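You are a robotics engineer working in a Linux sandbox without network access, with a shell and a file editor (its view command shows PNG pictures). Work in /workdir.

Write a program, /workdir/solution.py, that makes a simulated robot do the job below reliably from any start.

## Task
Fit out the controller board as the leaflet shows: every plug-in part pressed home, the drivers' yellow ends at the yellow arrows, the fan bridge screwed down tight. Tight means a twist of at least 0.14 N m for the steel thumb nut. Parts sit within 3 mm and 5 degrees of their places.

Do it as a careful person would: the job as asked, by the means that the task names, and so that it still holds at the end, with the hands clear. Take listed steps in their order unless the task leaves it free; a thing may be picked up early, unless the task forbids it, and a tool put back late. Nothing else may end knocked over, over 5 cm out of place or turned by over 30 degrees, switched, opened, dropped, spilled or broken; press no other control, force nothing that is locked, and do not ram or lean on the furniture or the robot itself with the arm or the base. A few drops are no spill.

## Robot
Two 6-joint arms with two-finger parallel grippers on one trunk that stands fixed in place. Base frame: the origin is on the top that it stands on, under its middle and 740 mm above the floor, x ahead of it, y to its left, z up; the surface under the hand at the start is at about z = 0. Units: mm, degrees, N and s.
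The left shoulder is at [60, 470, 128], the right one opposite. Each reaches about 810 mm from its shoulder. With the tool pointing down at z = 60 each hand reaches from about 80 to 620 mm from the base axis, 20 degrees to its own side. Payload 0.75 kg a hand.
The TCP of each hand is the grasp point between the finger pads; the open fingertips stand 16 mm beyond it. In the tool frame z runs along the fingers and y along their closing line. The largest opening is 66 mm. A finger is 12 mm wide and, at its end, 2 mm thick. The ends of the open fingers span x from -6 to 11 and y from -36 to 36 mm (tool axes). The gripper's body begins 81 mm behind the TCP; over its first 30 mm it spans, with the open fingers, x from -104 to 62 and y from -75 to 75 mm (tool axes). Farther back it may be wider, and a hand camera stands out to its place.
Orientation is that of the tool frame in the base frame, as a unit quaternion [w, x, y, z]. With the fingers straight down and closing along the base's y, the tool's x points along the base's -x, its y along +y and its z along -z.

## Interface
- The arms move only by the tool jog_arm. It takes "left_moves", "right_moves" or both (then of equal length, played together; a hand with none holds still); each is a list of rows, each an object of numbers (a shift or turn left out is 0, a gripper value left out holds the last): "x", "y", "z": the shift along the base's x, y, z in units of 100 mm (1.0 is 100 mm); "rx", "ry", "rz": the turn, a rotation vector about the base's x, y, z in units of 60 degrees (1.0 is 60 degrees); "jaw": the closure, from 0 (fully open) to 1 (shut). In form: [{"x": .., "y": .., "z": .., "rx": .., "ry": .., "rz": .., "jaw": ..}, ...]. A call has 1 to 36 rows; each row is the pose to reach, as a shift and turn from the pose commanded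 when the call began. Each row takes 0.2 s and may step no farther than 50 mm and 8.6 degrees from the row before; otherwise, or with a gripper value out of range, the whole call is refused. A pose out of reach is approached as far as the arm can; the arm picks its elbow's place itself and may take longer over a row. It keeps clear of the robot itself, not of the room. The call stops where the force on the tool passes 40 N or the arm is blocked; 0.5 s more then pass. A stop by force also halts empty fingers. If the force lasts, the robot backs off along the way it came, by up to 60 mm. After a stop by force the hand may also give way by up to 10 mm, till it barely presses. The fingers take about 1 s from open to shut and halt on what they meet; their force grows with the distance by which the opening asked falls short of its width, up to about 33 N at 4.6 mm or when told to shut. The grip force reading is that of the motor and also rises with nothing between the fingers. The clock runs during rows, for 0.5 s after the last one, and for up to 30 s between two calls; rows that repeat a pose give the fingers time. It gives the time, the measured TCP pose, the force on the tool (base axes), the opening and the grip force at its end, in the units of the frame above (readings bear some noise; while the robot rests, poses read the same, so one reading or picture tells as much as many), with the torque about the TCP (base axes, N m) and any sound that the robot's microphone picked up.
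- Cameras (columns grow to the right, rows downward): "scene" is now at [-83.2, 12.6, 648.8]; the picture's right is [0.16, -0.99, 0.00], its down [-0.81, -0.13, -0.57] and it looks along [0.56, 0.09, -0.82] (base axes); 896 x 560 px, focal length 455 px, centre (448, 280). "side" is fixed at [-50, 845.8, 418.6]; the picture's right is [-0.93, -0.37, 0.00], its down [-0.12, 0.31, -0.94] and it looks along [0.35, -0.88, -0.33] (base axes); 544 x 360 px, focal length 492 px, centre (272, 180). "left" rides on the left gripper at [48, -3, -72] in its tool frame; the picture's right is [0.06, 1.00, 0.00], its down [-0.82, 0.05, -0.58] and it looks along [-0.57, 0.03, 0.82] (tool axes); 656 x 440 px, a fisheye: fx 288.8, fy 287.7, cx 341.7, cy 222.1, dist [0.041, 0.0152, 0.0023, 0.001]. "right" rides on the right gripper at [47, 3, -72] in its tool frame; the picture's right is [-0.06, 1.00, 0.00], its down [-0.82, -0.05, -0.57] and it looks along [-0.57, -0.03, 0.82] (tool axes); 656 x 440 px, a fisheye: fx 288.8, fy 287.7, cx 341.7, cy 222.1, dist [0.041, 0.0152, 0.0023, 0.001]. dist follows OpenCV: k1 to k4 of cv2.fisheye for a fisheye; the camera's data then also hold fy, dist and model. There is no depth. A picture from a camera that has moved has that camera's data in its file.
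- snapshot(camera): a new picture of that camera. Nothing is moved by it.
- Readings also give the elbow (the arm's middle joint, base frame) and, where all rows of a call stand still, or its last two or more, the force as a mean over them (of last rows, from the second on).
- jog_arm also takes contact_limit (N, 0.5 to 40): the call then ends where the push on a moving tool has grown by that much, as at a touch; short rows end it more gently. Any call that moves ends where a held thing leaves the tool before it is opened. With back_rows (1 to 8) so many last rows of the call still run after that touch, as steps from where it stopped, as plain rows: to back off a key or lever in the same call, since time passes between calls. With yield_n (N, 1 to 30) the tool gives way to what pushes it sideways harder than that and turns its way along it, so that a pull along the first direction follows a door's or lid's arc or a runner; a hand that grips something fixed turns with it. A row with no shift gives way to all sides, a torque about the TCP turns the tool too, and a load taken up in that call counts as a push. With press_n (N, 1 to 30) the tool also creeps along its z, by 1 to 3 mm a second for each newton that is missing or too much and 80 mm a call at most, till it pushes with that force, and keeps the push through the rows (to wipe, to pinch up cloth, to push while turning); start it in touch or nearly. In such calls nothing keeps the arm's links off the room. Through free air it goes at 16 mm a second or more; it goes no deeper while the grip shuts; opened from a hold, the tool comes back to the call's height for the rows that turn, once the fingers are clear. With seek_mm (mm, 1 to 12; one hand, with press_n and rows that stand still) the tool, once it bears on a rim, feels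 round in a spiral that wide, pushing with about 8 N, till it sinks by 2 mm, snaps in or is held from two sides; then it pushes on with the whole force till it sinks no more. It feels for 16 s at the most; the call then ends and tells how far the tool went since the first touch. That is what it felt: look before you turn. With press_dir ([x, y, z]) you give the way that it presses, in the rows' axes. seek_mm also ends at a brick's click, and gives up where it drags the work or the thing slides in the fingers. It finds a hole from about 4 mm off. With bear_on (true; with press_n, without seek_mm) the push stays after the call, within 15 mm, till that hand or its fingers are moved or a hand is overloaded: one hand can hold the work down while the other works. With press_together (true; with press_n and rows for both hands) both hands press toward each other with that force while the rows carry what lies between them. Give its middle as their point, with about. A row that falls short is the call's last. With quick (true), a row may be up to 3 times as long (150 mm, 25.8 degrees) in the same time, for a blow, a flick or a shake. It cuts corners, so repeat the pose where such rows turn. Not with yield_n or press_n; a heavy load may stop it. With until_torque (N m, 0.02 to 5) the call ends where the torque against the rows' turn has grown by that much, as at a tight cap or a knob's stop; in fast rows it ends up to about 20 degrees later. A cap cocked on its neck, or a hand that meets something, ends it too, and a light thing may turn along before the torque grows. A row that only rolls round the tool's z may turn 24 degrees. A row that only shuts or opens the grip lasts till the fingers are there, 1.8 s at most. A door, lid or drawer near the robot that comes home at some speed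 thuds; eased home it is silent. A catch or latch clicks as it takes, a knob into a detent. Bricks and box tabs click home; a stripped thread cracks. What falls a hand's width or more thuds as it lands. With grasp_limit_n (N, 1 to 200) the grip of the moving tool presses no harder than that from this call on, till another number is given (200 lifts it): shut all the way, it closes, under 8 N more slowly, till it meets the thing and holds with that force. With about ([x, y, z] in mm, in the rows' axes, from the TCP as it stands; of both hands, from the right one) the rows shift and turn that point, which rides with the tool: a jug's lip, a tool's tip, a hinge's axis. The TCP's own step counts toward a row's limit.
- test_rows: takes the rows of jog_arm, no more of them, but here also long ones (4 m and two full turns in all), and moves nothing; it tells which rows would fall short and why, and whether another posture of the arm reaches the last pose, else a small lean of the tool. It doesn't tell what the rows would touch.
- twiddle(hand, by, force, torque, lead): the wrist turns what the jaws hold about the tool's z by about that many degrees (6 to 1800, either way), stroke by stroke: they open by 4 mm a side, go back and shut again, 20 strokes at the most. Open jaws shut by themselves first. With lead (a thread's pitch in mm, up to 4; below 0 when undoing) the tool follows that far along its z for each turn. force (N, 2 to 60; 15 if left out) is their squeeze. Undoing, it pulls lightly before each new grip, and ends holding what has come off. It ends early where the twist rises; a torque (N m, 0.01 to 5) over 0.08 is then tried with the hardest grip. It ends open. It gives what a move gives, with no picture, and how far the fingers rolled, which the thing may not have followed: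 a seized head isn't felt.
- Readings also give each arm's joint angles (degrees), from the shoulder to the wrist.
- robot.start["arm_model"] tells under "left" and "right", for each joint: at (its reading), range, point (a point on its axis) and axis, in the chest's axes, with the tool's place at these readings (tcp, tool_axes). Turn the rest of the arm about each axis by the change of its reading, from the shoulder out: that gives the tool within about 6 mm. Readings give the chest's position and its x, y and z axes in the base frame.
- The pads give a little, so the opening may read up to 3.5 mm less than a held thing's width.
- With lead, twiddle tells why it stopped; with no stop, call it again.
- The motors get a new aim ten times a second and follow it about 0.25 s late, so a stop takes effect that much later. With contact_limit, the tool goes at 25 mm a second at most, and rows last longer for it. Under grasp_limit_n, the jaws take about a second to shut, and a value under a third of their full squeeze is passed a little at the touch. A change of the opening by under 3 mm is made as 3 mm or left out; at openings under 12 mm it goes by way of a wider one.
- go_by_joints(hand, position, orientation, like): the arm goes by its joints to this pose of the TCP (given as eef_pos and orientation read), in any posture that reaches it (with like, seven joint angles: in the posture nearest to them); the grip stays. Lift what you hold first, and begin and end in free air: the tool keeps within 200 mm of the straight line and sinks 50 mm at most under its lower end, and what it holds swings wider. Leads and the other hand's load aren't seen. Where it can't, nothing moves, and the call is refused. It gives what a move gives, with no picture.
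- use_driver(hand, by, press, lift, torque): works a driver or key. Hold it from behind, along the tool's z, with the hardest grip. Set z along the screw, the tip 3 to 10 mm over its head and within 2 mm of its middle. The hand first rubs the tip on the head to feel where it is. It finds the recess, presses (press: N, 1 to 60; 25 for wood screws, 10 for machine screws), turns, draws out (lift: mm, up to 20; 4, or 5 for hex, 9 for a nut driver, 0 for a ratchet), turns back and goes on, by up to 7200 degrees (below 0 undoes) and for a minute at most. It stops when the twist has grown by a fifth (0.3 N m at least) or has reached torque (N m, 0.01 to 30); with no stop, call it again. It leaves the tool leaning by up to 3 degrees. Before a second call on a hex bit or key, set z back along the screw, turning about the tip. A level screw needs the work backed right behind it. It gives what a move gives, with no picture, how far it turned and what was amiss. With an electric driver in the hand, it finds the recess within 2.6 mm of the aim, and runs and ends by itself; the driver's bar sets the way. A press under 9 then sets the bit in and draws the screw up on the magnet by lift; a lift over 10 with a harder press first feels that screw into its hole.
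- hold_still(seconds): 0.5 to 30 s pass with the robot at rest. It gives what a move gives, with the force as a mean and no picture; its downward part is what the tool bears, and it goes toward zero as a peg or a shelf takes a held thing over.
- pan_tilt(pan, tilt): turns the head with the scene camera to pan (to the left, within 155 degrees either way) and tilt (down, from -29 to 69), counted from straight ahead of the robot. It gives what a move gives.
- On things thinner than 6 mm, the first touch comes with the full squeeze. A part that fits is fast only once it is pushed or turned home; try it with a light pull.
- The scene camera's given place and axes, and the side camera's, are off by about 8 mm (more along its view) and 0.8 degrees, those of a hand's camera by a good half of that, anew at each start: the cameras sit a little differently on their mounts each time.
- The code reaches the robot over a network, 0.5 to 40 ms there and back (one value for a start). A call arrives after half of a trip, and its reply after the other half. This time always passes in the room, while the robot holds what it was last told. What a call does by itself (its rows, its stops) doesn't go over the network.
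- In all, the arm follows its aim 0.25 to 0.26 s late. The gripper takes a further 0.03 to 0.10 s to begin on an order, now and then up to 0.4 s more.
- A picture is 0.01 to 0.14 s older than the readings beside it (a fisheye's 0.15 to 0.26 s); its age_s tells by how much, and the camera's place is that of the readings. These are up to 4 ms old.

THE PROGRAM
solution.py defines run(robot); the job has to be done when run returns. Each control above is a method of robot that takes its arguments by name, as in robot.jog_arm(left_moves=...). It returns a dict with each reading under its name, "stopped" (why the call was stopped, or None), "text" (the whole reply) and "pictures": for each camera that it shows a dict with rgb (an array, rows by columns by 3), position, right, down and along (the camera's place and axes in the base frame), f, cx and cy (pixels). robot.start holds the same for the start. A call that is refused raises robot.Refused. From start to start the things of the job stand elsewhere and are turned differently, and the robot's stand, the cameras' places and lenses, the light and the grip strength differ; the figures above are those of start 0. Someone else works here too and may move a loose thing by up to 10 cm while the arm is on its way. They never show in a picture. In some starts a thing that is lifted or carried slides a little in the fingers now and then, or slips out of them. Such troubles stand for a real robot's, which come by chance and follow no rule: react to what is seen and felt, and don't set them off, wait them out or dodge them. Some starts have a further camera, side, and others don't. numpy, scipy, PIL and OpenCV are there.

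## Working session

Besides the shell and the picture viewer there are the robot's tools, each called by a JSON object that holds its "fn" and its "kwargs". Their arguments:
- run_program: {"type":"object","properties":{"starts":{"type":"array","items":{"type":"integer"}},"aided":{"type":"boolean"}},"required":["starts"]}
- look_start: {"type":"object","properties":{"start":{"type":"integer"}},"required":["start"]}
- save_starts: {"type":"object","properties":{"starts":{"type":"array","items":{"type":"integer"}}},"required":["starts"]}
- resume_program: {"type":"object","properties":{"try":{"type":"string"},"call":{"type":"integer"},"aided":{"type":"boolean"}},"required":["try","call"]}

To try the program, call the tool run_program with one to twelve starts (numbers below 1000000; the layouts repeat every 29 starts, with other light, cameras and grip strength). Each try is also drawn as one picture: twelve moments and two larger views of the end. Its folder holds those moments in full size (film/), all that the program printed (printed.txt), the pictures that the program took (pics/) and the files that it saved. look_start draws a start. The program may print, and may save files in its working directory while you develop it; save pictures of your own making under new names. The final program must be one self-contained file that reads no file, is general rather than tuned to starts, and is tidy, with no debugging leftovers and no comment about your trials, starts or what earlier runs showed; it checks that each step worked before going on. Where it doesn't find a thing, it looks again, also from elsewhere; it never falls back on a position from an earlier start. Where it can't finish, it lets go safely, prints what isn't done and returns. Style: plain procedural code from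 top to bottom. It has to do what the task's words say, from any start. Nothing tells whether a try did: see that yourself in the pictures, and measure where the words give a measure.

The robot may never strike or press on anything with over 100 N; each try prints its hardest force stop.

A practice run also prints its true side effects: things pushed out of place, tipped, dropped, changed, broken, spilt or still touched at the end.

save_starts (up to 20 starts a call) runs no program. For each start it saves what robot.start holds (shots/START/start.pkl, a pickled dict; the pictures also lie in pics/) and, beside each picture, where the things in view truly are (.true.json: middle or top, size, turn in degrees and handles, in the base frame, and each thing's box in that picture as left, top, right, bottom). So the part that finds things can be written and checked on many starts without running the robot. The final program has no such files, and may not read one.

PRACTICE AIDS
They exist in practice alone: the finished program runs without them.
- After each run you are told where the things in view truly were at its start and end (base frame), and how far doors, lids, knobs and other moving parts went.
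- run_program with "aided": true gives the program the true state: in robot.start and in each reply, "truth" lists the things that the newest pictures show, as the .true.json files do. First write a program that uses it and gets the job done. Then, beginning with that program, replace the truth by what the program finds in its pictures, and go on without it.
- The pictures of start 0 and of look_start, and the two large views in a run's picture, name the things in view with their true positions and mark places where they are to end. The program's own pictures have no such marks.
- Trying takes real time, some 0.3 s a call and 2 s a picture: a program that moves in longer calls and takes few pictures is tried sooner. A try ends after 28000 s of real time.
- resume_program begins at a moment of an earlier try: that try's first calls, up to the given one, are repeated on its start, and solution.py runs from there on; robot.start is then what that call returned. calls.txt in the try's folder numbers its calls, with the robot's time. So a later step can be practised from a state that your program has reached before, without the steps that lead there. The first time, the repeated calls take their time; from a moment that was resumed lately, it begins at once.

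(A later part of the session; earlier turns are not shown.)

```bash
cd /workdir; cat src/m_act.py
```

```text
# ---------------------------------------------------------------- looking closely

def known_but(job, thing=None):
    return [job.board] + [other for other in job.things if other is not thing]


def forget(job, thing):
    job.things = [other for other in job.things if other is not thing]


def close_views(job, point, turns=(-100, 0, 100), reach=135, slope=22):
    """Views of a point from several sides, by the nearer hand. Other sides and the other hand make up for those not to be had."""
    arms, maps, views = sorted(job.arms.values(), key=lambda arm: (45 - point[1]) * arm.shoulder[1]), room_maps(job), []
    for number, (arm, turn) in enumerate(itertools.product(arms, (*turns, -50, 50, -160, 160))):
        if number >= len(turns) and len(views) > 2:
            break
        outward = np.degrees(np.arctan2(point[1] - arm.shoulder[1], point[0] - arm.shoulder[0]))
        for further in (0, 40, 95):
            view = look_at(job, arm, maps, point, reach + further, outward + turn, slope, views)
            if view:
                views.append(view)
                break
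    return views


def same_way_round(thing, like):
    """The stick looks alike both ways round, so it keeps the way that it is known to have."""
    if thing.kind == "memory stick":
        thing.pose = min((thing.pose, thing.pose @ HALF_TURN), key=lambda place: angle_between(place, like))
    return thing


def inspect(job, thing, least_trust=0.05):
    """Measures a thing's pose in close views. Returns it, or None if it is not there."""
    centre, known = centre_of(thing), known_but(job, thing)
    views = close_views(job, centre, reach=190 if thing.kind == "bridge" else 135)
    forget(job, thing)
    if len(views) > 1:
        found = find_bridge(job, views, known, [thing.pose]) if thing.kind == "bridge" else fit_part(thing.kind, centre, views, known, [thing.pose])
        if thing.kind == "memory stick":
            found = next((stick for stick in sticks_in_holders(views, known) if distance(stick.pose, thing.pose) < 8), found)
        log(job, "inspect", thing.kind, "trust %.2f met %.2f" % (found.trust, found.met), check(job, found), shots=(views, found, known))  # dev
        if found.trust > least_trust:
            job.things.append(same_way_round(found, thing.pose))
            return found
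    job.lost_at = centre
    return None


def search_near(job, kind, point):
    """Looks for a part round the point where it was last known to be."""
    views, found = close_views(job, np.r_[point[:2], 10], (-135, -45, 45, 135), 230 if kind == "bridge" else 200, 18), []
    if len(views) > 1:
        found = [find_bridge(job, views, known_but(job))] if kind == "bridge" else find_parts(job, views, [kind])
        found = [thing for thing in found if thing.trust > LEAST_TRUST]
    log(job, "search near", point.round(), [(thing.kind, "%.2f" % thing.trust, check(job, thing)) for thing in found])  # dev
    job.things += found


def in_tool_axes(tool, diagonal):
    axes = np.kron(np.eye(2), tool[:3, :3])
    return axes @ np.diag(diagonal) @ axes.T


def still_holds(arm):
    return arm.gap > 1.5


def gap_fits(arm, width):
    return still_holds(arm) and width - 3.5 < arm.gap < width + 1


def measure_held(job, arm, own, others):
    """Measures how a part lies between the fingers, from the hand's own view and those of the other hand."""
    held, known, views = arm.held, known_but(job), [own, *others]
    for view in others:
        view.fingers = view.fingers + own.fingers
    guess = own.tool @ held.in_hand
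    middle = carry(guess, held.shape.middle)
    patches = [make_patch(view, middle, known) for view in views]
    guesses = [guess, *nearby_poses(held.kind, patches, guess, in_tool_axes(own.tool, [1, 0, 1, 0, 1, 0]))]
    prior = in_tool_axes(own.tool, np.array([3, 0.5, 3, 0.03, 0.4, 0.03]) ** -2)
    found = judged(held.kind, guesses, views, known, patches, prior=prior, anchor=guess)
    if found.met < 0.4 or not gap_fits(arm, held.width):
        turned = judged(held.kind, likely_poses(held.kind, patches, middle), views, known, patches)
        if turned.met > found.met + 0.1:
            found, held.width = same_way_round(turned, guess), arm.gap + 1
    log(job, "held", arm.hand, "met %.2f trust %.2f gap %.1f" % (found.met, found.trust, arm.gap), "moved", deg(step_between(held.in_hand, inverse(own.tool) @ found.pose)), check(job, found, True), shots=(views, found, known))  # dev
    if found.met < 0.25:
        return False
    refine(found, [own], known, (1.5, 1.2), np.diag(np.repeat([0.25, 0.003], 3) ** -2.0))
    held.in_hand = inverse(own.tool) @ found.pose
    return True


def side_views(job, maps, target):
    """The right hand's views of a part in the left one, from both sides of the line along which the fingers close."""
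    right, tool, views = job.arms["right"], tool_at(job.arms["left"]), []
    for angle in (-28, 28):
        sight = tool[:3, :3] @ turn_about(Z, angle) @ turn_about(X, 10) @ Y
        tools = np.array([pose(frame(sight, X) @ turn_about(Z, roll) @ turn_about(X, -15), target - 145 * sight)
                          for roll in range(-60, 75, 15)]) @ right.grip
        joints = joints_to(right, tools, UPRIGHT_WRIST)
        rooms = np.min([joint_room(right, joints), hand_headroom(maps, tools, right.gap), bodies_apart(tool, tools) - 10], 0)
        if any(rooms[index] > 3 and travel(job, right, maps, joints[index]) for index in np.argsort(-rooms)[:3]):
            views.append(look(job, right))
    return views


def show_held(job):
    """Holds the part in the left hand out to the right hand's camera and measures it. Returns whether that worked."""
    left, right, maps = job.arms["left"], job.arms["right"], room_maps(job)
    turn = turn_about(Z, 75) @ turn_about(Y, 42) @ frame(-Z, Y)
    if not travel(job, left, maps, joints_to(left, pose(turn, (250, 15, 130) - turn @ TIP), UPRIGHT_WRIST)) or not still_holds(left):
        return False
    others = side_views(job, maps, carry(tool_at(left) @ left.held.in_hand, left.held.shape.middle))
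    go_home(job, right, maps)
    return bool(others) and measure_held(job, left, look(job, left), others)


def sight_bridge(job, arm):
    """Measures how the bridge lies between the fingers. Returns whether it is there."""
    view = look(job, arm)
    bridge = make_thing("bridge", view.tool @ arm.held.in_hand)
    prior = in_tool_axes(view.tool, np.array([2, 0.3, 1.5, 0.02, 0.25, 0.02]) ** -2)
    met = refine(bridge, [view], known_but(job), (10, 7, 5, 3, 2, 1.5, 1.2), prior)
    log(job, "held bridge met %.2f gap %.1f" % (met, arm.gap), "moved", deg(step_between(arm.held.in_hand, inverse(view.tool) @ bridge.pose)), shots=([view], bridge, known_but(job)))  # dev
    arm.held.in_hand = inverse(view.tool) @ bridge.pose
    return met > 0.2 and still_holds(arm)


# ---------------------------------------------------------------- taking up, laying down and passing on

def hover(job, arm, maps, tool, way):
    """Travels to a pose that lies off tool along way, as near as is clear of things."""
    for back in (STANDOFF * 0.6, STANDOFF, STANDOFF * 1.5, STANDOFF * 2):
        start = shift(*(back * way)) @ tool
        joints = joints_to(arm, start, UPRIGHT_WRIST)
        if joint_room(arm, joints) > 0 and hand_headroom(maps, start, arm.gap, carried_points(arm)) > 6 and travel(job, arm, maps, joints):
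            return True
    log(job, "no way to hover", arm.hand)  # dev
    return False


def withdraw(job, arm, way):
    """Moves the tool straight along way till it is clear of things. Returns whether it got away."""
    tool, maps = tool_at(arm), room_maps(job)
    ends = [shift(*(back * way)) @ tool for back in (30, 45, 60, 80)]
    ends = [end for end in ends if joint_room(arm, joints_to(arm, end, arm.joints)) > -12]
    clear = [end for end in ends if hand_headroom(maps, end, arm.gap, carried_points(arm)) > 11] + ends[-1:]
    return bool(clear) and not glide(job, arm, clear[0], 8, touching=True)["stopped"] and distance(tool, tool_at(arm)) > 10


def reach_for(job, arm, thing, grip, known, spread):
    """Closes in on a thing from a little way off, following it in the hand's pictures, and grips it. Returns whether it holds."""
    prior, anchor = np.diag(np.repeat(spread, 3) ** -2.0), thing.pose
    for back in (11, 0):
        view = look(job, arm)
        thing.met = refine(thing, [view], known, prior=prior, anchor=anchor)
        log(job, "reach", arm.hand, back, "met %.2f" % thing.met, deg(step_between(anchor, thing.pose)), "fix", deg(arm.fix.step), shots=([view], thing, known))  # dev
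        if thing.met < 0.16:
            return False
        tool = thing.pose @ grip.tools @ shift(0, 0, -back)
        if back:
            set_jaws(job, arm, grip.openings)
            glide(job, arm, tool, 8)
        else:
            glide(job, arm, tool, 2.5, touching=True)
        settle(job, arm, tool, 0.6, 3)
    settle(job, arm, tool, 2, 4)
    log(job, "at grip", tool[:3, :3].T @ tip_miss(arm, tool), "gap", arm.gap, "F", job.reply[arm.hand + "_contact_force"])  # dev
    if norm(tip_miss(arm, tool) @ tool[:3, :3] - Z) > 3.6:
        return False
    set_jaws(job, arm, 0)
    log(job, "shut", arm.gap, "of", grip.widths)  # dev
    if not gap_fits(arm, grip.widths):
        set_jaws(job, arm, grip.openings)
        return False
    in_hand = inverse(grip.tools)
    in_hand[[0, 2], 3] = (inverse(tool_at(arm)) @ thing.pose)[[0, 2], 3]
    arm.held = Record(kind=thing.kind, shape=thing.shape, width=grip.widths, in_hand=in_hand)
    return True


def take_up(job, arm, thing, grip):
    """Lifts a thing with this grip. Returns whether the hand has it."""
    tool = thing.pose @ grip.tools
    set_jaws(job, arm, FULL_GAP)
    if not hover(job, arm, room_maps(job), tool, -tool[:3, 2]):
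        return False
    if reach_for(job, arm, thing, grip, known_but(job, thing), (0.6, 0.015)):
        forget(job, thing)
        gripped = tool_at(arm)
        if withdraw(job, arm, Z) and still_holds(arm):
            return True
        log(job, "lift failed", arm.gap)  # dev
        if still_holds(arm):
            glide(job, arm, gripped, 4, touching=True)
            set_jaws(job, arm, grip.openings)
        job.things.append(thing)
    leave(job, arm)
    return False


def leave(job, arm):
    """Draws the empty hand back and opens it."""
    arm.held = None
    withdraw(job, arm, -tool_at(arm)[:3, 2])
    set_jaws(job, arm, FULL_GAP)


def let_go(job, arm, spare=8):
    """Opens the hand. What it held is noted where it is left."""
    thing = make_thing(arm.held.kind, tool_at(arm) @ arm.held.in_hand)
    set_jaws(job, arm, opening_for(max(arm.held.width, arm.gap), spare))
    job.things.append(thing)
    leave(job, arm)
    return thing


def lay_down(job, arm):
    """Lays what a hand holds on a free spot of the mat."""
    maps = room_maps(job)
    for place in resting_places(job, arm, maps):
        tool = place @ inverse(arm.held.in_hand)
        if still_holds(arm) and hover(job, arm, maps, tool, Z):
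            look(job, arm)
            glide(job, arm, shift(0, 0, 6) @ tool, 8)
            glide(job, arm, tool, 2, touching=True)
            log(job, "lay down", place[:3, 3], "up", place[2, :3], "slant %.0f" % slants(tool), tip_miss(arm, tool))  # dev
            job.free_spots.append(centre_of(let_go(job, arm)))
            return
    log(job, "nowhere to lay down")  # dev


def put_away(job, arm):
    """Lays down what a hand holds. If that has slipped out, it has to be looked for below the hand."""
    if still_holds(arm):
        lay_down(job, arm)
    if arm.held and not still_holds(arm):
        job.lost_at = carry(tool_at(arm), TIP)
        log(job, "SLIPPED OUT", job.lost_at)  # dev
        leave(job, arm)


def meet(job, maps, finals):
    """Brings the hands to where the left one can take the part from the right one. Returns its grip, or None."""
    left, right = job.arms["left"], job.arms["right"]
    giver = inverse(right.held.in_hand)
    takers = takers_for(giver, right.held.width, distinct(finals, 300))
    for index in range(min(len(takers.worths), 8)):
        grip = select(takers, index)
        for place in meeting_places(job, maps, giver, grip.tools):
            if still_holds(right) and travel(job, right, maps, joints_to(right, place @ giver, UPRIGHT_WRIST)):
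                stations = [joints_to(left, place @ grip.tools @ shift(0, 0, -back), UPRIGHT_WRIST) for back in (STANDOFF, 80, 120)]
                log(job, "meeting", place[:3, 3], "slants", slants(tool_at(right)).round(), slants(place @ grip.tools).round(), "worth %.2f hold %.2f" % (grip.worths, grip.holds))  # dev
                if any(joint_room(left, joints) > 0 and travel(job, left, maps, joints) for joints in stations):
                    return select(takers, [index])
                log(job, "taker has no way")  # dev


def hand_over(job, finals):
    """Passes the part in the right hand to the left one. Returns whether the left one has it."""
    left, right, maps = job.arms["left"], job.arms["right"], room_maps(job)
    set_jaws(job, left, 40)
    for _ in range(3):
        grips = meet(job, maps, finals)
        if grips is None or not still_holds(right) or not measure_held(job, right, look(job, right), [look(job, left)]):
            break
        part = make_thing(right.held.kind, tool_at(right) @ right.held.in_hand)
        if len(takers_for(inverse(right.held.in_hand), right.held.width, grips).worths) \
                and norm(np.cross(tip_miss(left, part.pose @ grips.tools[0]), (part.pose @ grips.tools[0])[:3, 2])) < 12:
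            grip = select(grips, 0)
            grip.openings = opening_for(grip.widths, 6)
            if not reach_for(job, left, part, grip, known_but(job) + fingers_at(tool_at(right), right.gap), (0.8, 0.012)):
                withdraw(job, left, -tool_at(left)[:3, 2])
                set_jaws(job, left, 40)
                continue
            set_jaws(job, right, opening_for(right.held.width, 8))
            right.held = None
            glide(job, right, tool_at(right) @ shift(0, 0, -STANDOFF), 8, holds=0)
            go_home(job, right, maps)
            set_jaws(job, right, FULL_GAP)
            return True
        go_home(job, left, maps)
    go_home(job, left, maps)
    set_jaws(job, left, FULL_GAP)
    return False
```

```bash
cd /workdir; cat src/n_fit.py
```

```text
# ---------------------------------------------------------------- putting parts home

JOINT_STIFFNESS = np.array([65, 400, 340, 15, 55, 15])
SEAT_HEIGHT, HARDEST_PUSH = POST_TOP + 6, 32
THREAD_PITCH, STROKE, TIGHT_TWIST = 0.8, 275, 0.22


def push(job, arm, tool, force, rows=8):
    """Takes the tool to a pose, aiming each joint on by what it takes to press against this force there."""
    first, goal = arm.joints, joints_to(arm, tool, arm.joints)
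    at, points, axes = chain(arm, goal)
    torques = np.cross(axes, carry(at, TIP) - points) @ -force / 1000
    sides = np.sign(torques) * (np.abs(torques) > 0.2)
    aim = goal + arm.leads[:, 0] + sides * arm.leads[:, 1] + np.degrees(torques / JOINT_STIFFNESS)
    start = first + arm.leads[:, 0]
    reply = play(job, arm, [chain(arm, start + (aim - start) * min(1, k / rows))[0] for k in range(1, rows + 4)])
    open("push.txt", "a").write(repr([np.round(v, 3).tolist() for v in (force, aim - arm.joints, arm.leads[:, 0], arm.joints, reply["left_contact_force"], reply["left_torque"])]) + "\n")  # dev
    return reply


def bear_down(job, arm, tool):
    """Presses the fingertips down toward a pose, harder step by step and evening out the sideways push, till they go no deeper."""
    asked, last = 12.0 * Z, np.inf
    for _ in range(8):
        reply = push(job, arm, tool, asked)
        miss, felt = tip_miss(arm, tool), np.array(reply[arm.hand + "_contact_force"])
        log(job, "push %.0f" % asked[2], miss, "F", felt, "asked", asked, "gap", arm.gap, sounds(job))  # dev
        if reply["stopped"] or felt[2] > HARDEST_PUSH or miss[2] < -2.5 or (miss[2] < 1.2 and last - miss[2] < 0.15 and felt[2] > 20):
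            break
        asked[2] += np.clip(1.2 * (HARDEST_PUSH + 1 - felt[2]), 3, 10)
        asked[:2] += np.clip(0.8 * (miss[:2] - felt[:2]), -5, 5)
        last = miss[2]
    ease_off(job, arm)


def ease_off(job, arm):
    play(job, arm, [resting_command(arm)])


def handiest(job, tools, gap):
    """The index of the tool pose that the left hand has most room for, among things and in its joints."""
    arm = job.arms["left"]
    return np.argmax(np.minimum(reach_room(arm, tools), 40) + 3 * side_room(room_maps(job), carry_each(tools, finger_points(gap))))


def line_up(job, arm, goal, heights):
    """Brings the held part down to each height over its goal in turn, by the hand's pictures. Returns whether it is still held."""
    for height in heights:
        if arm.held.kind == "bridge":
            sight_bridge(job, arm)
        else:
            look(job, arm)
        if not still_holds(arm):
            return False
        tool = shift(0, 0, height) @ goal @ inverse(arm.held.in_hand)
        if distance(tool, tool_at(arm)) > 2:
            glide(job, arm, tool, 8 if distance(tool, tool_at(arm)) > 8 else 1.5)
        settle(job, arm, tool, 0.35 if height == heights[-1] else 0.8, 4)
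        log(job, "lined", height, tip_miss(arm, tool), "%.1f deg" % angle_between(tool_at(arm), tool), "fix", deg(arm.fix.step))  # dev
    return True


def part_miss(arm, goal):
    return (tool_at(arm) @ arm.held.in_hand)[:3, 3] - goal[:3, 3]


def lower(job, arm, goal, height):
    """Lowers the held part toward a height over its goal; the arm gives way if it lands sooner. Returns the height reached."""
    glide(job, arm, shift(0, 0, height) @ goal @ inverse(arm.held.in_hand), 1.2, touching=True)
    log(job, "lowered to %.1f" % height, part_miss(arm, goal), "F", job.reply["left_contact_force"], sounds(job))  # dev
    return part_miss(arm, goal)[2]


def enter(job, arm, goal, rim, width, nudge=0):
    """Lowers the held part past the height at which it could land on a rim, feeling round if it does. Returns whether it is past."""
    if lower(job, arm, goal, rim - 4) > rim - 2 and nudge:
        push(job, arm, shift(0, 0, rim - 4) @ goal @ inverse(arm.held.in_hand), nudge * Z)
        log(job, "nudged", part_miss(arm, goal), job.reply["left_contact_force"])  # dev
    if part_miss(arm, goal)[2] > rim - 2:
        play(job, arm, [arm.command] * 10, press_n=10, seek_mm=width, press_dir=[0, 0, -1])
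        look(job, arm)
        log(job, "looked", part_miss(arm, goal))  # dev
    miss = part_miss(arm, goal)
    return still_holds(arm) and miss[2] < rim - 1.5 and norm(miss[:2]) < 3.5


def plug_in(job, arm, goal):
    """Pushes the held part into its socket. Returns whether it is in."""
    pins = -arm.held.shape.corners[:, 2].min()
    if not line_up(job, arm, goal, (pins + 4, pins + 1.2)) or not enter(job, arm, goal, pins, 3, 4):
        return False
    bear_down(job, arm, shift(*(0.5 * part_miss(arm, goal) * [1, 1, 0])) @ goal @ inverse(arm.held.in_hand))
    look(job, arm)
    log(job, "pushed", part_miss(arm, goal))  # dev
    return part_miss(arm, goal)[2] < pins - 2.2


def set_on_studs(job, arm, goal):
    """Lowers the held bridge over its studs. Returns whether it lies on the posts."""
    studs = STUD_TOP - POST_TOP
    if not line_up(job, arm, goal, (studs + 5, studs + 2, studs + 1.5)):
        return False
    checkpoint(job, "lined bridge", goal=goal)  # dev
    return enter(job, arm, goal, studs, 2) and sight_bridge(job, arm) \
        and lower(job, arm, goal, studs - 8) < studs - 6 and lower(job, arm, goal, -1) < 2


def set_on_stud(job, arm, goal):
    """Slides the held nut over its stud down to the thread. Returns whether it is there."""
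    stud = STUD_TOP - SEAT_HEIGHT
    if not line_up(job, arm, goal, (stud + 4, stud + 1.2)):
        return False
    checkpoint(job, "lined nut", goal=goal)  # dev
    return enter(job, arm, goal, stud, 3) and lower(job, arm, goal, 3.5) < stud - 4.5


def lift_out(job, arm, goal):
    """Draws the held part straight up from its place. Returns whether it came."""
    height = {"bridge": STUD_TOP - POST_TOP, "nut": STUD_TOP - SEAT_HEIGHT}.get(arm.held.kind, 8) + 4
    glide(job, arm, shift(0, 0, height - part_miss(arm, goal)[2]) @ tool_at(arm), 2, touching=True)
    log(job, "lifted out", part_miss(arm, goal), "F", job.reply["left_contact_force"], "gap", arm.gap)  # dev
    return part_miss(arm, goal)[2] > height - 6


def spin(job, arm, axis):
    """One stroke that turns the tool clockwise about an upright axis, bearing down a little. It ends where the twist rises."""
    first, path = tool_at(arm), [arm.joints]
    for angle in np.linspace(0, STROKE, 35)[1:]:
        screw = pose(turn_about(-Z, angle), -Z * (THREAD_PITCH * angle / 360 + min(1, angle / 45)))
        path.append(joints_to(arm, shift(*axis) @ screw @ shift(*-axis) @ first, path[-1]))
    return drive(job, arm, path[1:], holds=0, until_torque=0.1)


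def tighten(job, seat):
    """Turns the nut on a stud down, stroke by stroke, and then tight. Returns whether it took the full twist down there."""
    arm, turned, seated, tight = job.arms["left"], 0, False, False
    tool = pose(frame(-Z, X), seat[:3, 3] + (6.5 + TIP[2]) * Z)
    tool = tool @ pose(turn_about(Z, joints_to(arm, tool, UPRIGHT_WRIST)[5] - STROKE / 2))
    set_jaws(job, arm, 29)
    if not hover(job, arm, room_maps(job), tool, Z):
        return False
    for height in (16, 0):
        look(job, arm)
        glide(job, arm, shift(0, 0, height) @ tool, 6)
    look(job, arm)
    for _ in range(16):
        settle(job, arm, tool, 0.5, 3)
        set_jaws(job, arm, 0)
        if not 15 < arm.gap < 21:
            break
        if seated:
            reply = take_reply(job, job.robot.twiddle(hand="left", by=60, force=30, lead=THREAD_PITCH, torque=TIGHT_TWIST))
            rejoin(job, arm)
            seated, tight = False, "torque" in (reply["stopped"] or "")
            log(job, "twiddle", reply["stopped"], tip_miss(arm, tool), check(job, make_thing("nut", seat), True))  # dev
        else:
            first = arm.joints[5]
            seated = bool(spin(job, arm, seat[:3, 3])["stopped"])
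            turned += first - arm.joints[5]
            log(job, "stroke %.0f" % turned, seated, carry(tool_at(arm), Z * TIP[2]) - seat[:3, 3], "gap", arm.gap, "q", arm.joints.round())  # dev
        if tight:
            break
        set_jaws(job, arm, 28)
        swing(job, arm, joints_to(arm, tool, arm.joints))
    set_jaws(job, arm, 29)
    leave(job, arm)
    return tight


def goal_for_held(job, goals):
    """The goal that the left hand can best bring its part to as it holds it, or None if it needs another grip."""
    arm = job.arms["left"]
    tools = np.array(goals) @ inverse(arm.held.in_hand)
    index = handiest(job, tools, arm.held.width + 4)
    room = side_room(room_maps(job), carry(tools[index], finger_points(arm.held.width)))
    log(job, "goal slant %.0f room %.1f" % (slants(tools[index]), room))  # dev
    if slants(tools[index]) < (12 if arm.held.kind == "nut" else 42) and room > -2 and reach_room(arm, tools[index]) > 0:
        return goals[index]


def put_in_place(job, goals):
    """Brings the part in the left hand to its place and leaves it there. Returns whether it did."""
    arm = job.arms["left"]
    fit = {"bridge": set_on_studs, "nut": set_on_stud}.get(arm.held.kind, plug_in)
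    for _ in range(3):
        if not (sight_bridge(job, arm) if arm.held.kind == "bridge" else show_held(job)):
            break
        goal = goal_for_held(job, goals)
        if goal is None or not hover(job, arm, room_maps(job), shift(0, 0, 12) @ goal @ inverse(arm.held.in_hand), Z):
            break
        if fit(job, arm, goal) or (still_holds(arm) and not lift_out(job, arm, goal)):
            thing = let_go(job, arm, 5)
            thing.pose = goal
            log(job, "left", check(job, thing, True))  # dev
            return True
        arm.failures.append(goal @ inverse(arm.held.in_hand))
        if not still_holds(arm):
            break
        withdraw(job, arm, Z)
    return False


def press_home(job, thing, goal):
    """Presses on the top of a part that stands in its socket, with the fingertips shut. Returns how high over home it felt it."""
    arm, top, reach = job.arms["left"], GRIP_BLOCKS[thing.kind][0][2][1], 0.3 * np.ptp(thing.shape.corners[:, :2], axis=0)
    high_side = np.r_[np.clip(90 * thing.pose[2, :2], -reach, reach), top]
    turns = [turn_about(Z, angle) @ frame(-Z, tool_at(arm)[:3, 0]) for angle in (0, 45, -45, 90, -90, 135, -135, 180)]
    tools = np.array([pose(turn, carry(thing.pose, high_side) - turn @ TIP) for turn in turns])
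    tool, height = tools[handiest(job, shift(0, 0, 4) @ tools, 0)], np.inf
    if hover(job, arm, room_maps(job), shift(0, 0, 8) @ tool, Z):
        set_jaws(job, arm, 0)
        look(job, arm)
        glide(job, arm, shift(0, 0, 4) @ tool, 8)
        settle(job, arm, shift(0, 0, 4) @ tool, 0.6, 2)
        glide(job, arm, shift(0, 0, -1) @ tool, 1.5, touching=True)
        tool = pose(tool[:3, :3], carry(goal, high_side) - tool[:3, :3] @ TIP)
        bear_down(job, arm, tool)
        height = tip_miss(arm, tool)[2]
        log(job, "eased %.1f" % height, tip_miss(arm, tool), "F", job.reply["left_contact_force"])  # dev
        leave(job, arm)
    return height


def nearest_goal(thing, goals):
    return min(goals, key=lambda goal: angle_between(goal, thing.pose))


def misfit(thing, goals):
    """How far a thing is from the nearest of its goals: sideways and upward in mm, and in degrees."""
    goal = nearest_goal(thing, goals)
    offset = carry(thing.pose, (0, 0, 3)) - carry(goal, (0, 0, 3))
    tilt = np.degrees(np.arccos(min(1, thing.pose[:3, 2] @ goal[:3, 2])))
    return norm(offset[:2]), offset[2], tilt if thing.kind == "nut" else angle_between(goal, thing.pose)
```

```bash
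cd /workdir; cat src/k_find.py; cat xp.py | head -150; cat full.py
```

```text
# ---------------------------------------------------------------- finding the large things

CELL = 2.0
GROUND = np.stack(np.meshgrid(np.arange(-40, 640, CELL), np.arange(-200, 620, CELL), indexing="ij"), -1)
ON_THE_MAT = np.diag(np.array([8, 8, 0.3, 0.002, 0.002, 0.1]) ** -2)
FREE = np.diag(np.array([8, 8, 5, 0.08, 0.08, 0.1]) ** -2)


def ground_at(height):
    return np.dstack([GROUND, np.full(GROUND.shape[:2], height)])


def open_pixels(view):
    """Which pixels of a view show something other than its rim and the fingers."""
    mask = view.valid.copy()
    for finger in view.fingers:
        for solid in finger.shape.solids:
            points = np.concatenate([np.linspace(a, b, 8) for a, b, *_ in solid_faces(solid)[1]])
            cv2.fillConvexPoly(mask, cv2.convexHull(pixels_of(view, carry(finger.pose, points)).astype(np.int32)), 0)
    return cv2.erode(mask, np.ones((7, 7)))


def ground_evidence(views, paint, height):
    """For each cell of the ground, how strongly the views speak for this paint at this height."""
    points, total, weights = ground_at(height), 0, 0.05
    for view in views:
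        pixels = pixels_of(view, points)
        cells = colour_cells(sample(view.smooth, pixels))
        weight = sample(open_pixels(view), pixels) * (view.pose[2, 3] / norm(points - view.pose[:3, 3], axis=2)) ** 3
        total = total + weight * paint_evidence(cells, (PAINT_TABLE[0, cells] + PAINT_TABLE[-1, cells]) / 2, PAINT_NAMES.index(paint))
        weights = weights + weight
    return (total / weights).astype(np.float32)


def footprint(solids, place, size, corner):
    mask = np.zeros(size, np.float32)
    for solid in solids:
        corners = (carry(place, solid.lower)[:, :2] - corner) / CELL
        cv2.fillConvexPoly(mask, np.rint(16 * corners[:, ::-1]).astype(np.int32), 1, shift=4)
    return mask


def best_place(evidence, solids, taken=(), yaws=range(-90, 90, 3)):
    """The level pose at which a footprint covers most evidence and has least round it, apart from what is taken."""
    half = int(max(norm(solid.lower, axis=1).max() for solid in solids) / CELL) + 6
    for thing in taken:
        evidence = evidence * (1 - cv2.dilate(footprint(thing.shape.firm, thing.pose, evidence.shape, GROUND[0, 0]), np.ones((3, 3))))
    padded = cv2.copyMakeBorder(evidence, half, half, half, half, cv2.BORDER_CONSTANT)
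    best = -np.inf, None
    for yaw in yaws:
        inside = footprint(solids, pose(turn_about(Z, yaw)), (2 * half + 1,) * 2, -half * CELL)
        scores = cv2.matchTemplate(padded, 2 * inside - cv2.dilate(inside, np.ones((9, 9))), cv2.TM_CCORR)
        if scores.max() > best[0]:
            best = scores.max(), pose(turn_about(Z, yaw), (*GROUND.reshape(-1, 2)[scores.argmax()], 0))
    return best[1]


def best_fit(things, views, known, prior):
    """Of some guesses at a large thing, the one whose edges fit the views best."""
    for thing in things:
        near = sorted(views, key=lambda view: -view_worth(view, thing.pose[:3, 3]))[:5]
        thing.met = refine(thing, near, known, (6, 4, 3, 2, 1.5, 1.2), prior)
    return max(things, key=lambda thing: thing.met)


def view_worth(view, point):
    """How well a view shows a point: its scale there, less where the rim or the fingers are near."""
    if not hasattr(view, "opening"):
        view.opening = blur(open_pixels(view), 8)
    offset = point - view.pose[:3, 3]
    return sample(view.opening, pixels_of(view, point[None]))[0] ** 4 * 200 * (-offset[2]) ** 0.5 / norm(offset) ** 1.5


def place_of_board(views):
    return best_place(ground_evidence(views, "pcb", PCB_TOP), SHAPES["board"].firm[1:2])


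def work_area(job, things):
    """How readily a part is taken to lie on each cell of the ground; less so on the board, whose print misleads."""
    places = carry(inverse(job.board.pose), ground_at(0))
    allowed = (places[..., 1] < 252) & (places[..., 0] > -270) & ((places[..., 0] < 175) | (places[..., 1] < 222))
    for thing in things:
        places = carry(inverse(thing.pose), ground_at(0))
        if thing.kind == "leaflet":
            allowed &= places[..., 0] < -5
        if thing.kind == "bench":
            allowed &= places[..., 1] > -30
    robot = footprint(job.surroundings[0].shape.firm, np.eye(4), allowed.shape, GROUND[0, 0])
    board = footprint(job.board.shape.firm[1:2], job.board.pose, allowed.shape, GROUND[0, 0])
    return allowed * (1 - cv2.dilate(robot, np.ones((11, 11)))) * (1 - 0.6 * board)


def find_bridge(job, views, known, guesses=()):
    """The bridge, lying about level on its rest or the mat, or else in any way where most of its paint shows."""
    plate, allowed = SHAPES["bridge"].firm[:1], work_area(job, known) > 0
    place = best_place(ground_evidence(views, "teal", 13) * allowed, plate, [thing for thing in known if thing.kind != "rest"])
    lies = ((12, X, 0), (1, X, 0), (7, X, 4), (7, X, -4), (7, Y, 14), (7, Y, -14))
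    guesses = [*guesses, *(place @ pose(turn_about(axis, tilt), (0, 0, height)) for height, axis, tilt in lies)]
    found = [best_fit([make_thing("bridge", guess) for guess in guesses], views, known, FREE)]
    if found[0].met < 0.45:
        centre = best_place(ground_evidence(views, "teal", 26) * allowed, plate)[:3, 3] + 28 * Z
        if best_views(views, centre, 4):
            found.append(fit_part("bridge", centre, best_views(views, centre, 4), known))
    bridge = best_fit(found, views, known, FREE)
    bridge.trust = bridge.met - 0.3
    return bridge


def find_fixtures(job, views):
    """The leaflet, the tray, the holders, the bridge and its rest, as far as the views show them."""
    white = ground_evidence(views, "holder", 5)
    behind = carry(inverse(job.board.pose), ground_at(0))
    strip = best_place(ground_evidence(views, "paper", 3) * (behind[..., 0] > 150) * (behind[..., 1] < 240),
                       [block(0, 0, 14, 420, (0, 1), "paper")], yaws=range(-15, 16))
    found = [make_thing("leaflet", strip @ shift(-9, 0, 0))]
    before = carry(inverse(strip), ground_at(0))[..., 0] < -8
    white *= before & (behind[..., 1] > -320) & (behind[..., 1] < 260)
    wood = ground_evidence(views, "wood", 0) * before * (behind[..., 0] > -200)
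    edge = np.cumsum(np.clip(wood, -1, 1).sum(0)).argmax()
    found.append(make_thing("bench", shift(job.board.pose[0, 3], GROUND[0, edge, 1] + CELL / 2, 0)))
    place = best_place(ground_evidence(views, "tray", 10), SHAPES["tray"].firm[:1])
    found.append(best_fit([make_thing("tray", place)], views, [], ON_THE_MAT))
    for _ in range(2):
        place = best_place(white, SHAPES["plug holder"].firm[:1], [job.board, *found])
        guesses = [make_thing(kind, place @ pose(turn_about(Z, turn))) for kind in ("driver holder", "plug holder") for turn in (0, 180)]
        found.append(best_fit(guesses, views, [job.board], ON_THE_MAT))
    if not any(thing.kind == "bridge" for thing in job.fitted):
        found.append(find_bridge(job, views, [job.board, *job.fitted, *found]))
    rest = best_fit([make_thing("rest", best_place(white, SHAPES["rest"].firm, [job.board, *found]))], views, found, ON_THE_MAT)
    if rest.met < 0.35:
        under = make_thing("rest", pose(frame(Z, found[-1].pose[:3, 0]), found[-1].pose[:3, 3] * [1, 1, 0]))
        rest = next((thing for thing in job.things if thing.kind == "rest"), under)
    return [*found, rest]


# ---------------------------------------------------------------- finding the small parts

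TELLING_PAINTS = {"driver": ("navy", "purple", "yellow", "gold"), "red fuse": ("red",), "blue fuse": ("blue",), "relay": ("grey",),
                  "memory stick": ("cream",), "green plug": ("green",), "orange plug": ("orange",), "black plug": ("black",),
                  "nut": ("steel",)}
DULL_KINDS = ("blue fuse", "black plug", "nut", "memory stick")
HEIGHTS, LEAST_TRUST = (4, 10, 16, 23, 32), 0.025


def expectation(view, known):
    """For every other pixel of a view: its colour's cell, how likely known things make that, and their range."""
    rows, columns = view.valid.shape
    rays = pixel_rays(view.lens, np.stack(np.meshgrid(np.arange(0, columns, 2), np.arange(0, rows, 2)), -1)) @ view.pose[:3, :3].T
    hits = trace(known, view.pose[:3, 3], rays.reshape(-1, 3))
    cells = colour_cells(view.smooth[::2, ::2])
    odds = background_odds(cells, hits.paints.reshape(cells.shape), 0.9)
    return cells, odds, (hits.ranges.reshape(cells.shape) * open_pixels(view)[::2, ::2]).astype(np.float32)


def part_evidence(views, known, kinds):
    """For each kind, height and cell of the ground: how strongly the views speak for such a part there."""
    points = np.array([ground_at(height) for height in HEIGHTS], np.float32)
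    totals, weights = dict.fromkeys(kinds, 0), 0.25
    for view in views:
        cells, odds, ranges = expectation(view, known)
        pixels = np.array([pixels_of(view, level) / 2 for level in points], np.float32)
        reach = norm(points - view.pose[:3, 3].astype(np.float32), axis=-1)
        weight = (sample(ranges, pixels) > reach - 8) * (float(view.pose[2, 3]) / reach) ** 2 * (200 / reach)
        weights = weights + weight
        for kind in kinds:
            evidence = np.max([paint_evidence(cells, odds, PAINT_NAMES.index(paint)) for paint in TELLING_PAINTS[kind]], 0)
            totals[kind] = totals[kind] + weight * sample(np.maximum(evidence, -0.7).astype(np.float32), pixels)
    return {kind: np.array([blur(level, 1.8) for level in total / weights]) for kind, total in totals.items()}


def peaks(evidence, allowed, count):
    """The places of the highest peaks that stand alone, with their heights."""
    best = np.maximum(evidence.max(0), 0).astype(np.float32)
    best = (best - cv2.morphologyEx(best, cv2.MORPH_OPEN, np.ones((17, 17))) - blur(best, 8)) * allowed
    i, k = np.nonzero((best == cv2.dilate(best, np.ones((11, 11)))) & (best > 0))
    order = np.argsort(-best[i, k])[:count]
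    return [(best[a, b], np.r_[GROUND[a, b], HEIGHTS[evidence[:, a, b].argmax()]]) for a, b in zip(i[order], k[order])]


def best_views(views, point, count):
    """Some views that show a point well and from different sides."""
    worths, sides, chosen = np.array([view_worth(view, point) for view in views]), unit([view.pose[:3, 3] - point for view in views]), []
    for _ in range(count):
        index = worths.argmax()
        if worths[index] > 0.03:
            chosen.append(views[index])
            worths = worths * np.minimum(1, norm(sides - sides[index], axis=1) / 0.6)
    return chosen


def overlaps(thing, others):
    """Whether a thing takes up room that another one has."""
    points = carry(thing.pose, 0.6 * thing.shape.edges.points[::3] + 0.4 * thing.shape.middle)
    return any(np.mean(clearance(other.shape.bulk, carry(inverse(other.pose), points)) < -0.5) > 0.2 for other in others)


def sticks_in_holders(views, known):
    """The stick where it stands in its pocket. It hardly shows against the holder, but it hides the pocket's dark slot."""
    sticks = []
    for holder in [thing for thing in known if thing.kind == "plug holder"]:
        stick = make_thing("memory stick", holder.pose @ shift(*STICK_POCKET))
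        near, slot = best_views(views, centre_of(stick), 4), carry(stick.pose, np.outer((-4, 0, 4), Y))
        shades = [sample(view.smooth, pixels_of(view, slot)).mean() for view in near]
        if len(near) > 1 and np.quantile(shades, 0.3) > 88:
            stick.met, stick.trust = refine(stick, near, known, prior=np.diag(np.repeat([0.6, 0.02], 3) ** -2.0)), 0.25
            sticks.append(stick)
    return sticks


def find_parts(job, views, wanted):
    """The parts that the views show beyond the known things, of each kind up to as many as wanted names."""
    known, allowed, found = [job.board, *job.things], work_area(job, job.things), []
    holders = np.zeros(allowed.shape)
    for holder in [thing for thing in known if "holder" in thing.kind]:
        holders += footprint(holder.shape.firm[:1], holder.pose, allowed.shape, GROUND[0, 0])
    for kinds in ([kind for kind in TELLING_PAINTS if kind not in DULL_KINDS], DULL_KINDS):
        kinds = [kind for kind in kinds if kind in wanted]
        evidence, guesses = part_evidence(views, known + found, kinds), []
        for kind in kinds:
            spots = peaks(evidence[kind], allowed, wanted.count(kind) + 3 + job.surveys)
            spots = [spot for height, spot in spots if height > 0.25 * spots[0][0]]
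            if kind == "nut":
                spots += [spot + 6 * Z for _, spot in peaks(evidence[kind], allowed * holders, 7 + 2 * job.surveys)]
            for spot in spots:
                if len(best_views(views, spot, 4)) > 1:
                    guesses.append(fit_part(kind, spot, best_views(views, spot, 4), known + found, least_colour=0.5))
        if "memory stick" in kinds:
            guesses += sticks_in_holders(views, known + found)
        for thing in sorted(guesses, key=lambda thing: -thing.trust):
            if thing.trust > LEAST_TRUST and [t.kind for t in found].count(thing.kind) < wanted.count(thing.kind) \
                    and not overlaps(thing, [t for t in known + found if t.kind in PART_SOLIDS]):
                found.append(thing)
        job.guesses = getattr(job, "guesses", []) + guesses  # dev
    return found
"experiment helpers"
import dev
from dev import *
START=os.getcwd().split('start')[-1]
class Tap:
    "counts calls; keeps truth and sounds"
    def __init__(s,robot,n=0): s.r=robot; s.start=robot.start; s.Refused=robot.Refused; s.truth={}; s.n=n; s.sounds=[]; s.note(robot.start)
    def note(s,r):
        for name in {o['name'] for o in r.get('truth') or []}: 
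            new=[o for o in r['truth'] if o['name']==name]
            s.truth[name]=new+[o for o in s.truth.get(name,[]) if all(norm(np.subtract(o['centre'],q['centre']))>12 for q in new)] if name in('stepper driver','steel thumb nut') else new
    def __getattr__(s,k):
        def f(**a):
            s.n+=1
            try: r=getattr(s.r,k)(**a)
            except s.Refused as e: open('log.txt','a').write('REFUSED %s %s\n'%(k,str(e)[:200])); raise
            s.note(r); s.last=r
            s.sounds+=[l for l in txt(r) if 'click' in l or 'thud' in l or 'crack' in l or 'sound' in l or 'hear' in l]
            return r
        return f
def txt(r): return [l for l in r['text'].split('\n') if not (':' in l and l.split(':')[0] in r and 'sound' not in l) and 'allow a turn' not in l]
def sounds(job): s=job.robot.sounds; job.robot.sounds=[]; return s or ''
def deg(s): return np.round(s*[1,1,1,57.3,57.3,57.3],1)
COUNT=[0]
def log(job,*a,shots=None):
    tag=''
    if shots:
        views,t,known=shots; COUNT[0]+=1; tag='#%d'%COUNT[0]; os.makedirs('shots',exist_ok=True); ims=[]
        for v in views:
            c=centre_of(t); half=int(np.clip(1.25*t.shape.radius*290/norm(c-v.pose[:3,3]),25,300)); ims.append(cv2.resize(overlay(v,[t],known,c,half,max(1,200//half),1.15),(240,240),interpolation=cv2.INTER_AREA))
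            cv2.putText(ims[-1],tag+' '+str(a[0]),(2,14),0,0.45,(0,255,255))
        cv2.imwrite('shots/%03d.jpg'%COUNT[0],np.hstack(ims))
        pickle.dump(([slim(v) for v in views],(t.kind,t.pose),[(k.kind,k.pose) for k in known if k.kind!='finger']),open('shots/%03d.pkl'%COUNT[0],'wb'))
    open('log.txt','a').write('%.0f/%d/%.0f '%(job.reply['t'],job.robot.n,time.process_time())+' '.join(map(str,a))+' '+tag+'\n')
def check(job,t,fresh=False):
    if not job.robot.truth: return centre_of(t).round().tolist()
    if fresh: job.robot.snapshot(camera='left')
    off=np.r_[job.grid%50-25,0]; c=centre_of(t)-off
    T=[o for n,l in job.robot.truth.items() if KIND.get(n)==t.kind for o in l]
    if not T: return 'no truth'
    o=min(T,key=lambda o:norm(c-o['centre']))
    return 'true %s yaw %s tilt %s, off %s tilt %.0f'%(o['centre'],o.get('yaw'),o.get('tilt'),(c-o['centre']).round(1),np.degrees(np.arccos(np.clip(t.pose[2,2],-1,1)))) if fresh or norm(c-o['centre'])>1.6 else 'ok'
def checkpoint(job,name,**more):
    os.makedirs('ck',exist_ok=True); r=job.robot; job.robot=None; g=vars(job).pop('guesses',None)
    pickle.dump((job,more),open('ck/%d.pkl'%r.n,'wb')); job.robot=r; open('log.txt','a').write('CHECKPOINT %d %s\n'%(r.n,name))
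def restore(robot,run,n):
    job,more=pickle.load(open(f'/workdir/runs/{run}/ck/{n}.pkl','rb')); job.robot=Tap(robot,n); return job,Record(**more)
def show(name,ims,cols=3,scale=1.0): mont(ims,cols,'/workdir/v/'+name+'.png',scale)
def slim(v):
    p=dict(v.picture); p['rgb']=cv2.imencode('.jpg',p['rgb'],[cv2.IMWRITE_JPEG_QUALITY,97,cv2.IMWRITE_JPEG_SAMPLING_FACTOR,cv2.IMWRITE_JPEG_SAMPLING_FACTOR_444])[1]
    return Record(**{**{k:x for k,x in vars(v).items() if k not in('image','smooth','sharp','valid','fingers','opening')},'picture':p})
def fat(v):
    p=dict(v.picture)
    if p['rgb'].ndim<3: p['rgb']=cv2.imdecode(p['rgb'],1)
    w=make_view(p,v.pose); vars(w).update(vars(v)); w.fingers=fingers_at(v.tool,v.gap); return w
def load_job(st):
    D=pickle.load(open(f'/workdir/data/survey_{st}.pkl','rb')); off=np.r_[(D['grid'])%50-25,0]
    V=[fat(v) for v in D['left']+D['right']]
    F=[make_thing(k,p) for k,p in pickle.load(open(f'/workdir/data/fix_{st}.pkl','rb'))]
    job=Record(board=F[0],things=F[1:],arms=D['arms'],grid=D['grid']); job.surroundings=surroundings(job,job.board.pose)
    T=[(KIND[o['name']],np.array(o['centre'])+off,o) for o in D['truth'] if o['name'] in KIND]
    return job,V,T,D
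KIND['fan bridge']='bridge'
for _k in ('log','check','deg','sounds','checkpoint','txt'): setattr(dev,_k,globals()[_k])
def probe(job,arm,view):
    "how the own camera sees the held part at the believed pose"
    t=make_thing(arm.held.kind,view.tool@arm.held.in_hand); p0=t.pose
    m0=refine(Record(**vars(t)),[view],known_but(job),(1.2,),np.eye(6)*1e6)
    m1=refine(t,[view],known_but(job),(4,3,2,1.5,1.2),in_tool_axes(view.tool,np.array([1,0.3,1,0.01,0.08,0.01])**-2))
    log(job,'probe %.2f -> %.2f'%(m0,m1),deg(step_between(arm.held.in_hand,inverse(view.tool)@t.pose)),shots=([view],make_thing(t.kind,p0),known_but(job)))
dev.probe=probe
def start_job(robot):
    job=begin(Tap(robot)); views=first_survey(job); job.tasks=task_list(job.board.pose); take_stock(job,views); return job,views
import sys; sys.path.insert(0,'/workdir')
from xp import *
import traceback,resource
ORDER=None
LIMIT=3300
def run(robot):
    watchdog(5400)
    job,views=start_job(robot); done=[]
    pickle.dump(dict(views=[slim(v) for v in views],truth=job.robot.truth),open('survey.pkl','wb')); del views
    for i in ORDER or range(14):
        kind,goals=job.tasks[i]
        checkpoint(job,'task %d'%i); log(job,'=== task',i,kind)
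        try: ok=do_task(job,kind,goals)
        except Exception: open('log.txt','a').write('EXC '+traceback.format_exc()); ok=False
        log(job,'done',i,kind,ok,'rss',resource.getrusage(resource.RUSAGE_SELF).ru_maxrss//1024); done.append(int(ok))
        if job.reply['t']>LIMIT or (not ok and any(a.held for a in job.arms.values())): break
    stand_down(job)
    print(''.join(map(str,done)))
```

```bash
cd /workdir; cat solution.py | head -80; cat runs/032_start21/printed.txt | head -20; wc -l runs/032_start21/map.txt; grep -v "\[\]" runs/032_start21/map.txt | cut -c1-300
```

```text
import sys; sys.path.insert(0,'/workdir')
from xp import *
def rows_to(arm,tools):
    return [dict(zip(("x","y","z","rx","ry","rz"),(step_between(arm.command,t)/np.repeat([100,np.radians(60)],3)).tolist())) for t in tools]
def selfmap(robot):
    job=begin(Tap(robot)); arm=job.arms['left']; out=open('map.txt','w')
    follow(job,arm,[arm.home])
    first=pose(frame(-Z,-X),(260,300,120)); follow(job,arm,[joints_for(arm,first,UPRIGHT_WRIST)])
    n=0
    for bearing in (-58,):
      way=turn_about(Z,bearing)@X
      for tilt in (0,20,40,-20):
        for yaw in range(-180,180,45):
            res=[]
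            for r in range(260,90,-15):
                turn=turn_about(np.cross(Z,way),tilt)@turn_about(Z,bearing+180+yaw)@frame(-Z,X)
                tool=pose(turn,arm.shoulder*[1,1,0]+r*way+5*Z-turn@TIP)
                q=joints_for(arm,tool,UPRIGHT_WRIST)
                if joint_room(arm,q)<0: res.append('%d:lim'%r); break
                mid=pose(turn,(260,300,120))
                try: rep=robot.test_rows(left_moves=rows_to(arm,[mid,shift(0,0,60)@tool,tool]))
                except robot.Refused as e: res.append(str(e)); break
                t=' '.join(txt(rep))
                if n<2: out.write(repr({k:v for k,v in rep.items() if k!='pictures'})+'\n'); n+=1
                if 'short' in t and 'no row' not in t.lower() : res.append('%d q%s %s'%(r,q.round(),t[:260])); break
            out.write('%d tilt %d yaw %d %s\n'%(bearing,tilt,yaw,res)); out.flush()
def wedge(robot):
    job,views=start_job(robot); kind,spot=('driver',(289,333)) if START=='26' else ('relay',(441,-4))
    thing=min(loose(job,kind),key=lambda t:norm(centre_of(t)[:2]-spot)); thing=inspect(job,thing)
    goals=[g for k,g in job.tasks if k==kind][0]; plan=best_plan(job,thing,goals); arm=plan.arm
    holder=min([t for t in job.things if 'holder' in t.kind],key=lambda t:norm(centre_of(t)-centre_of(thing)))
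    log(job,'in holder',(inverse(holder.pose)@thing.pose).round(2).tolist())
    tool=thing.pose@plan.pick.tools; hover(job,arm,room_maps(job),tool,-tool[:3,2])
    log(job,reach_for(job,arm,thing,plan.pick,known_but(job,thing),(0.6,0.015)))
    checkpoint(job,'gripped',thing=thing,holder=holder,hand=arm.hand)
def run(robot):
    (selfmap if START=='21' else wedge)(robot)
34 runs/032_start21/map.txt
-58 tilt 0 yaw -180 ['260:lim']
{'stopped': None, 'text': 'left hand would fall short: row 1, 2, 3 (row 1: joint 6 at its end (1 is at the shoulder); short by 2.0 mm and 32.0 degrees; another posture of the arm reaches the last pose)', 'left hand would fall short': 'row 1, 2, 3 (row 1: joint 6 at its end (1 is at the shoulder); sh
{'stopped': None, 'text': 'left hand would fall short: row 1, 2, 3 (row 1: joint 6 at its end (1 is at the shoulder); short by 2.0 mm and 32.0 degrees; another posture of the arm reaches the last pose)', 'left hand would fall short': 'row 1, 2, 3 (row 1: joint 6 at its end (1 is at the shoulder); sh
-58 tilt 20 yaw -180 ['260:lim']
-58 tilt 40 yaw -180 ['260:lim']
-58 tilt -20 yaw -180 ['260:lim']
```

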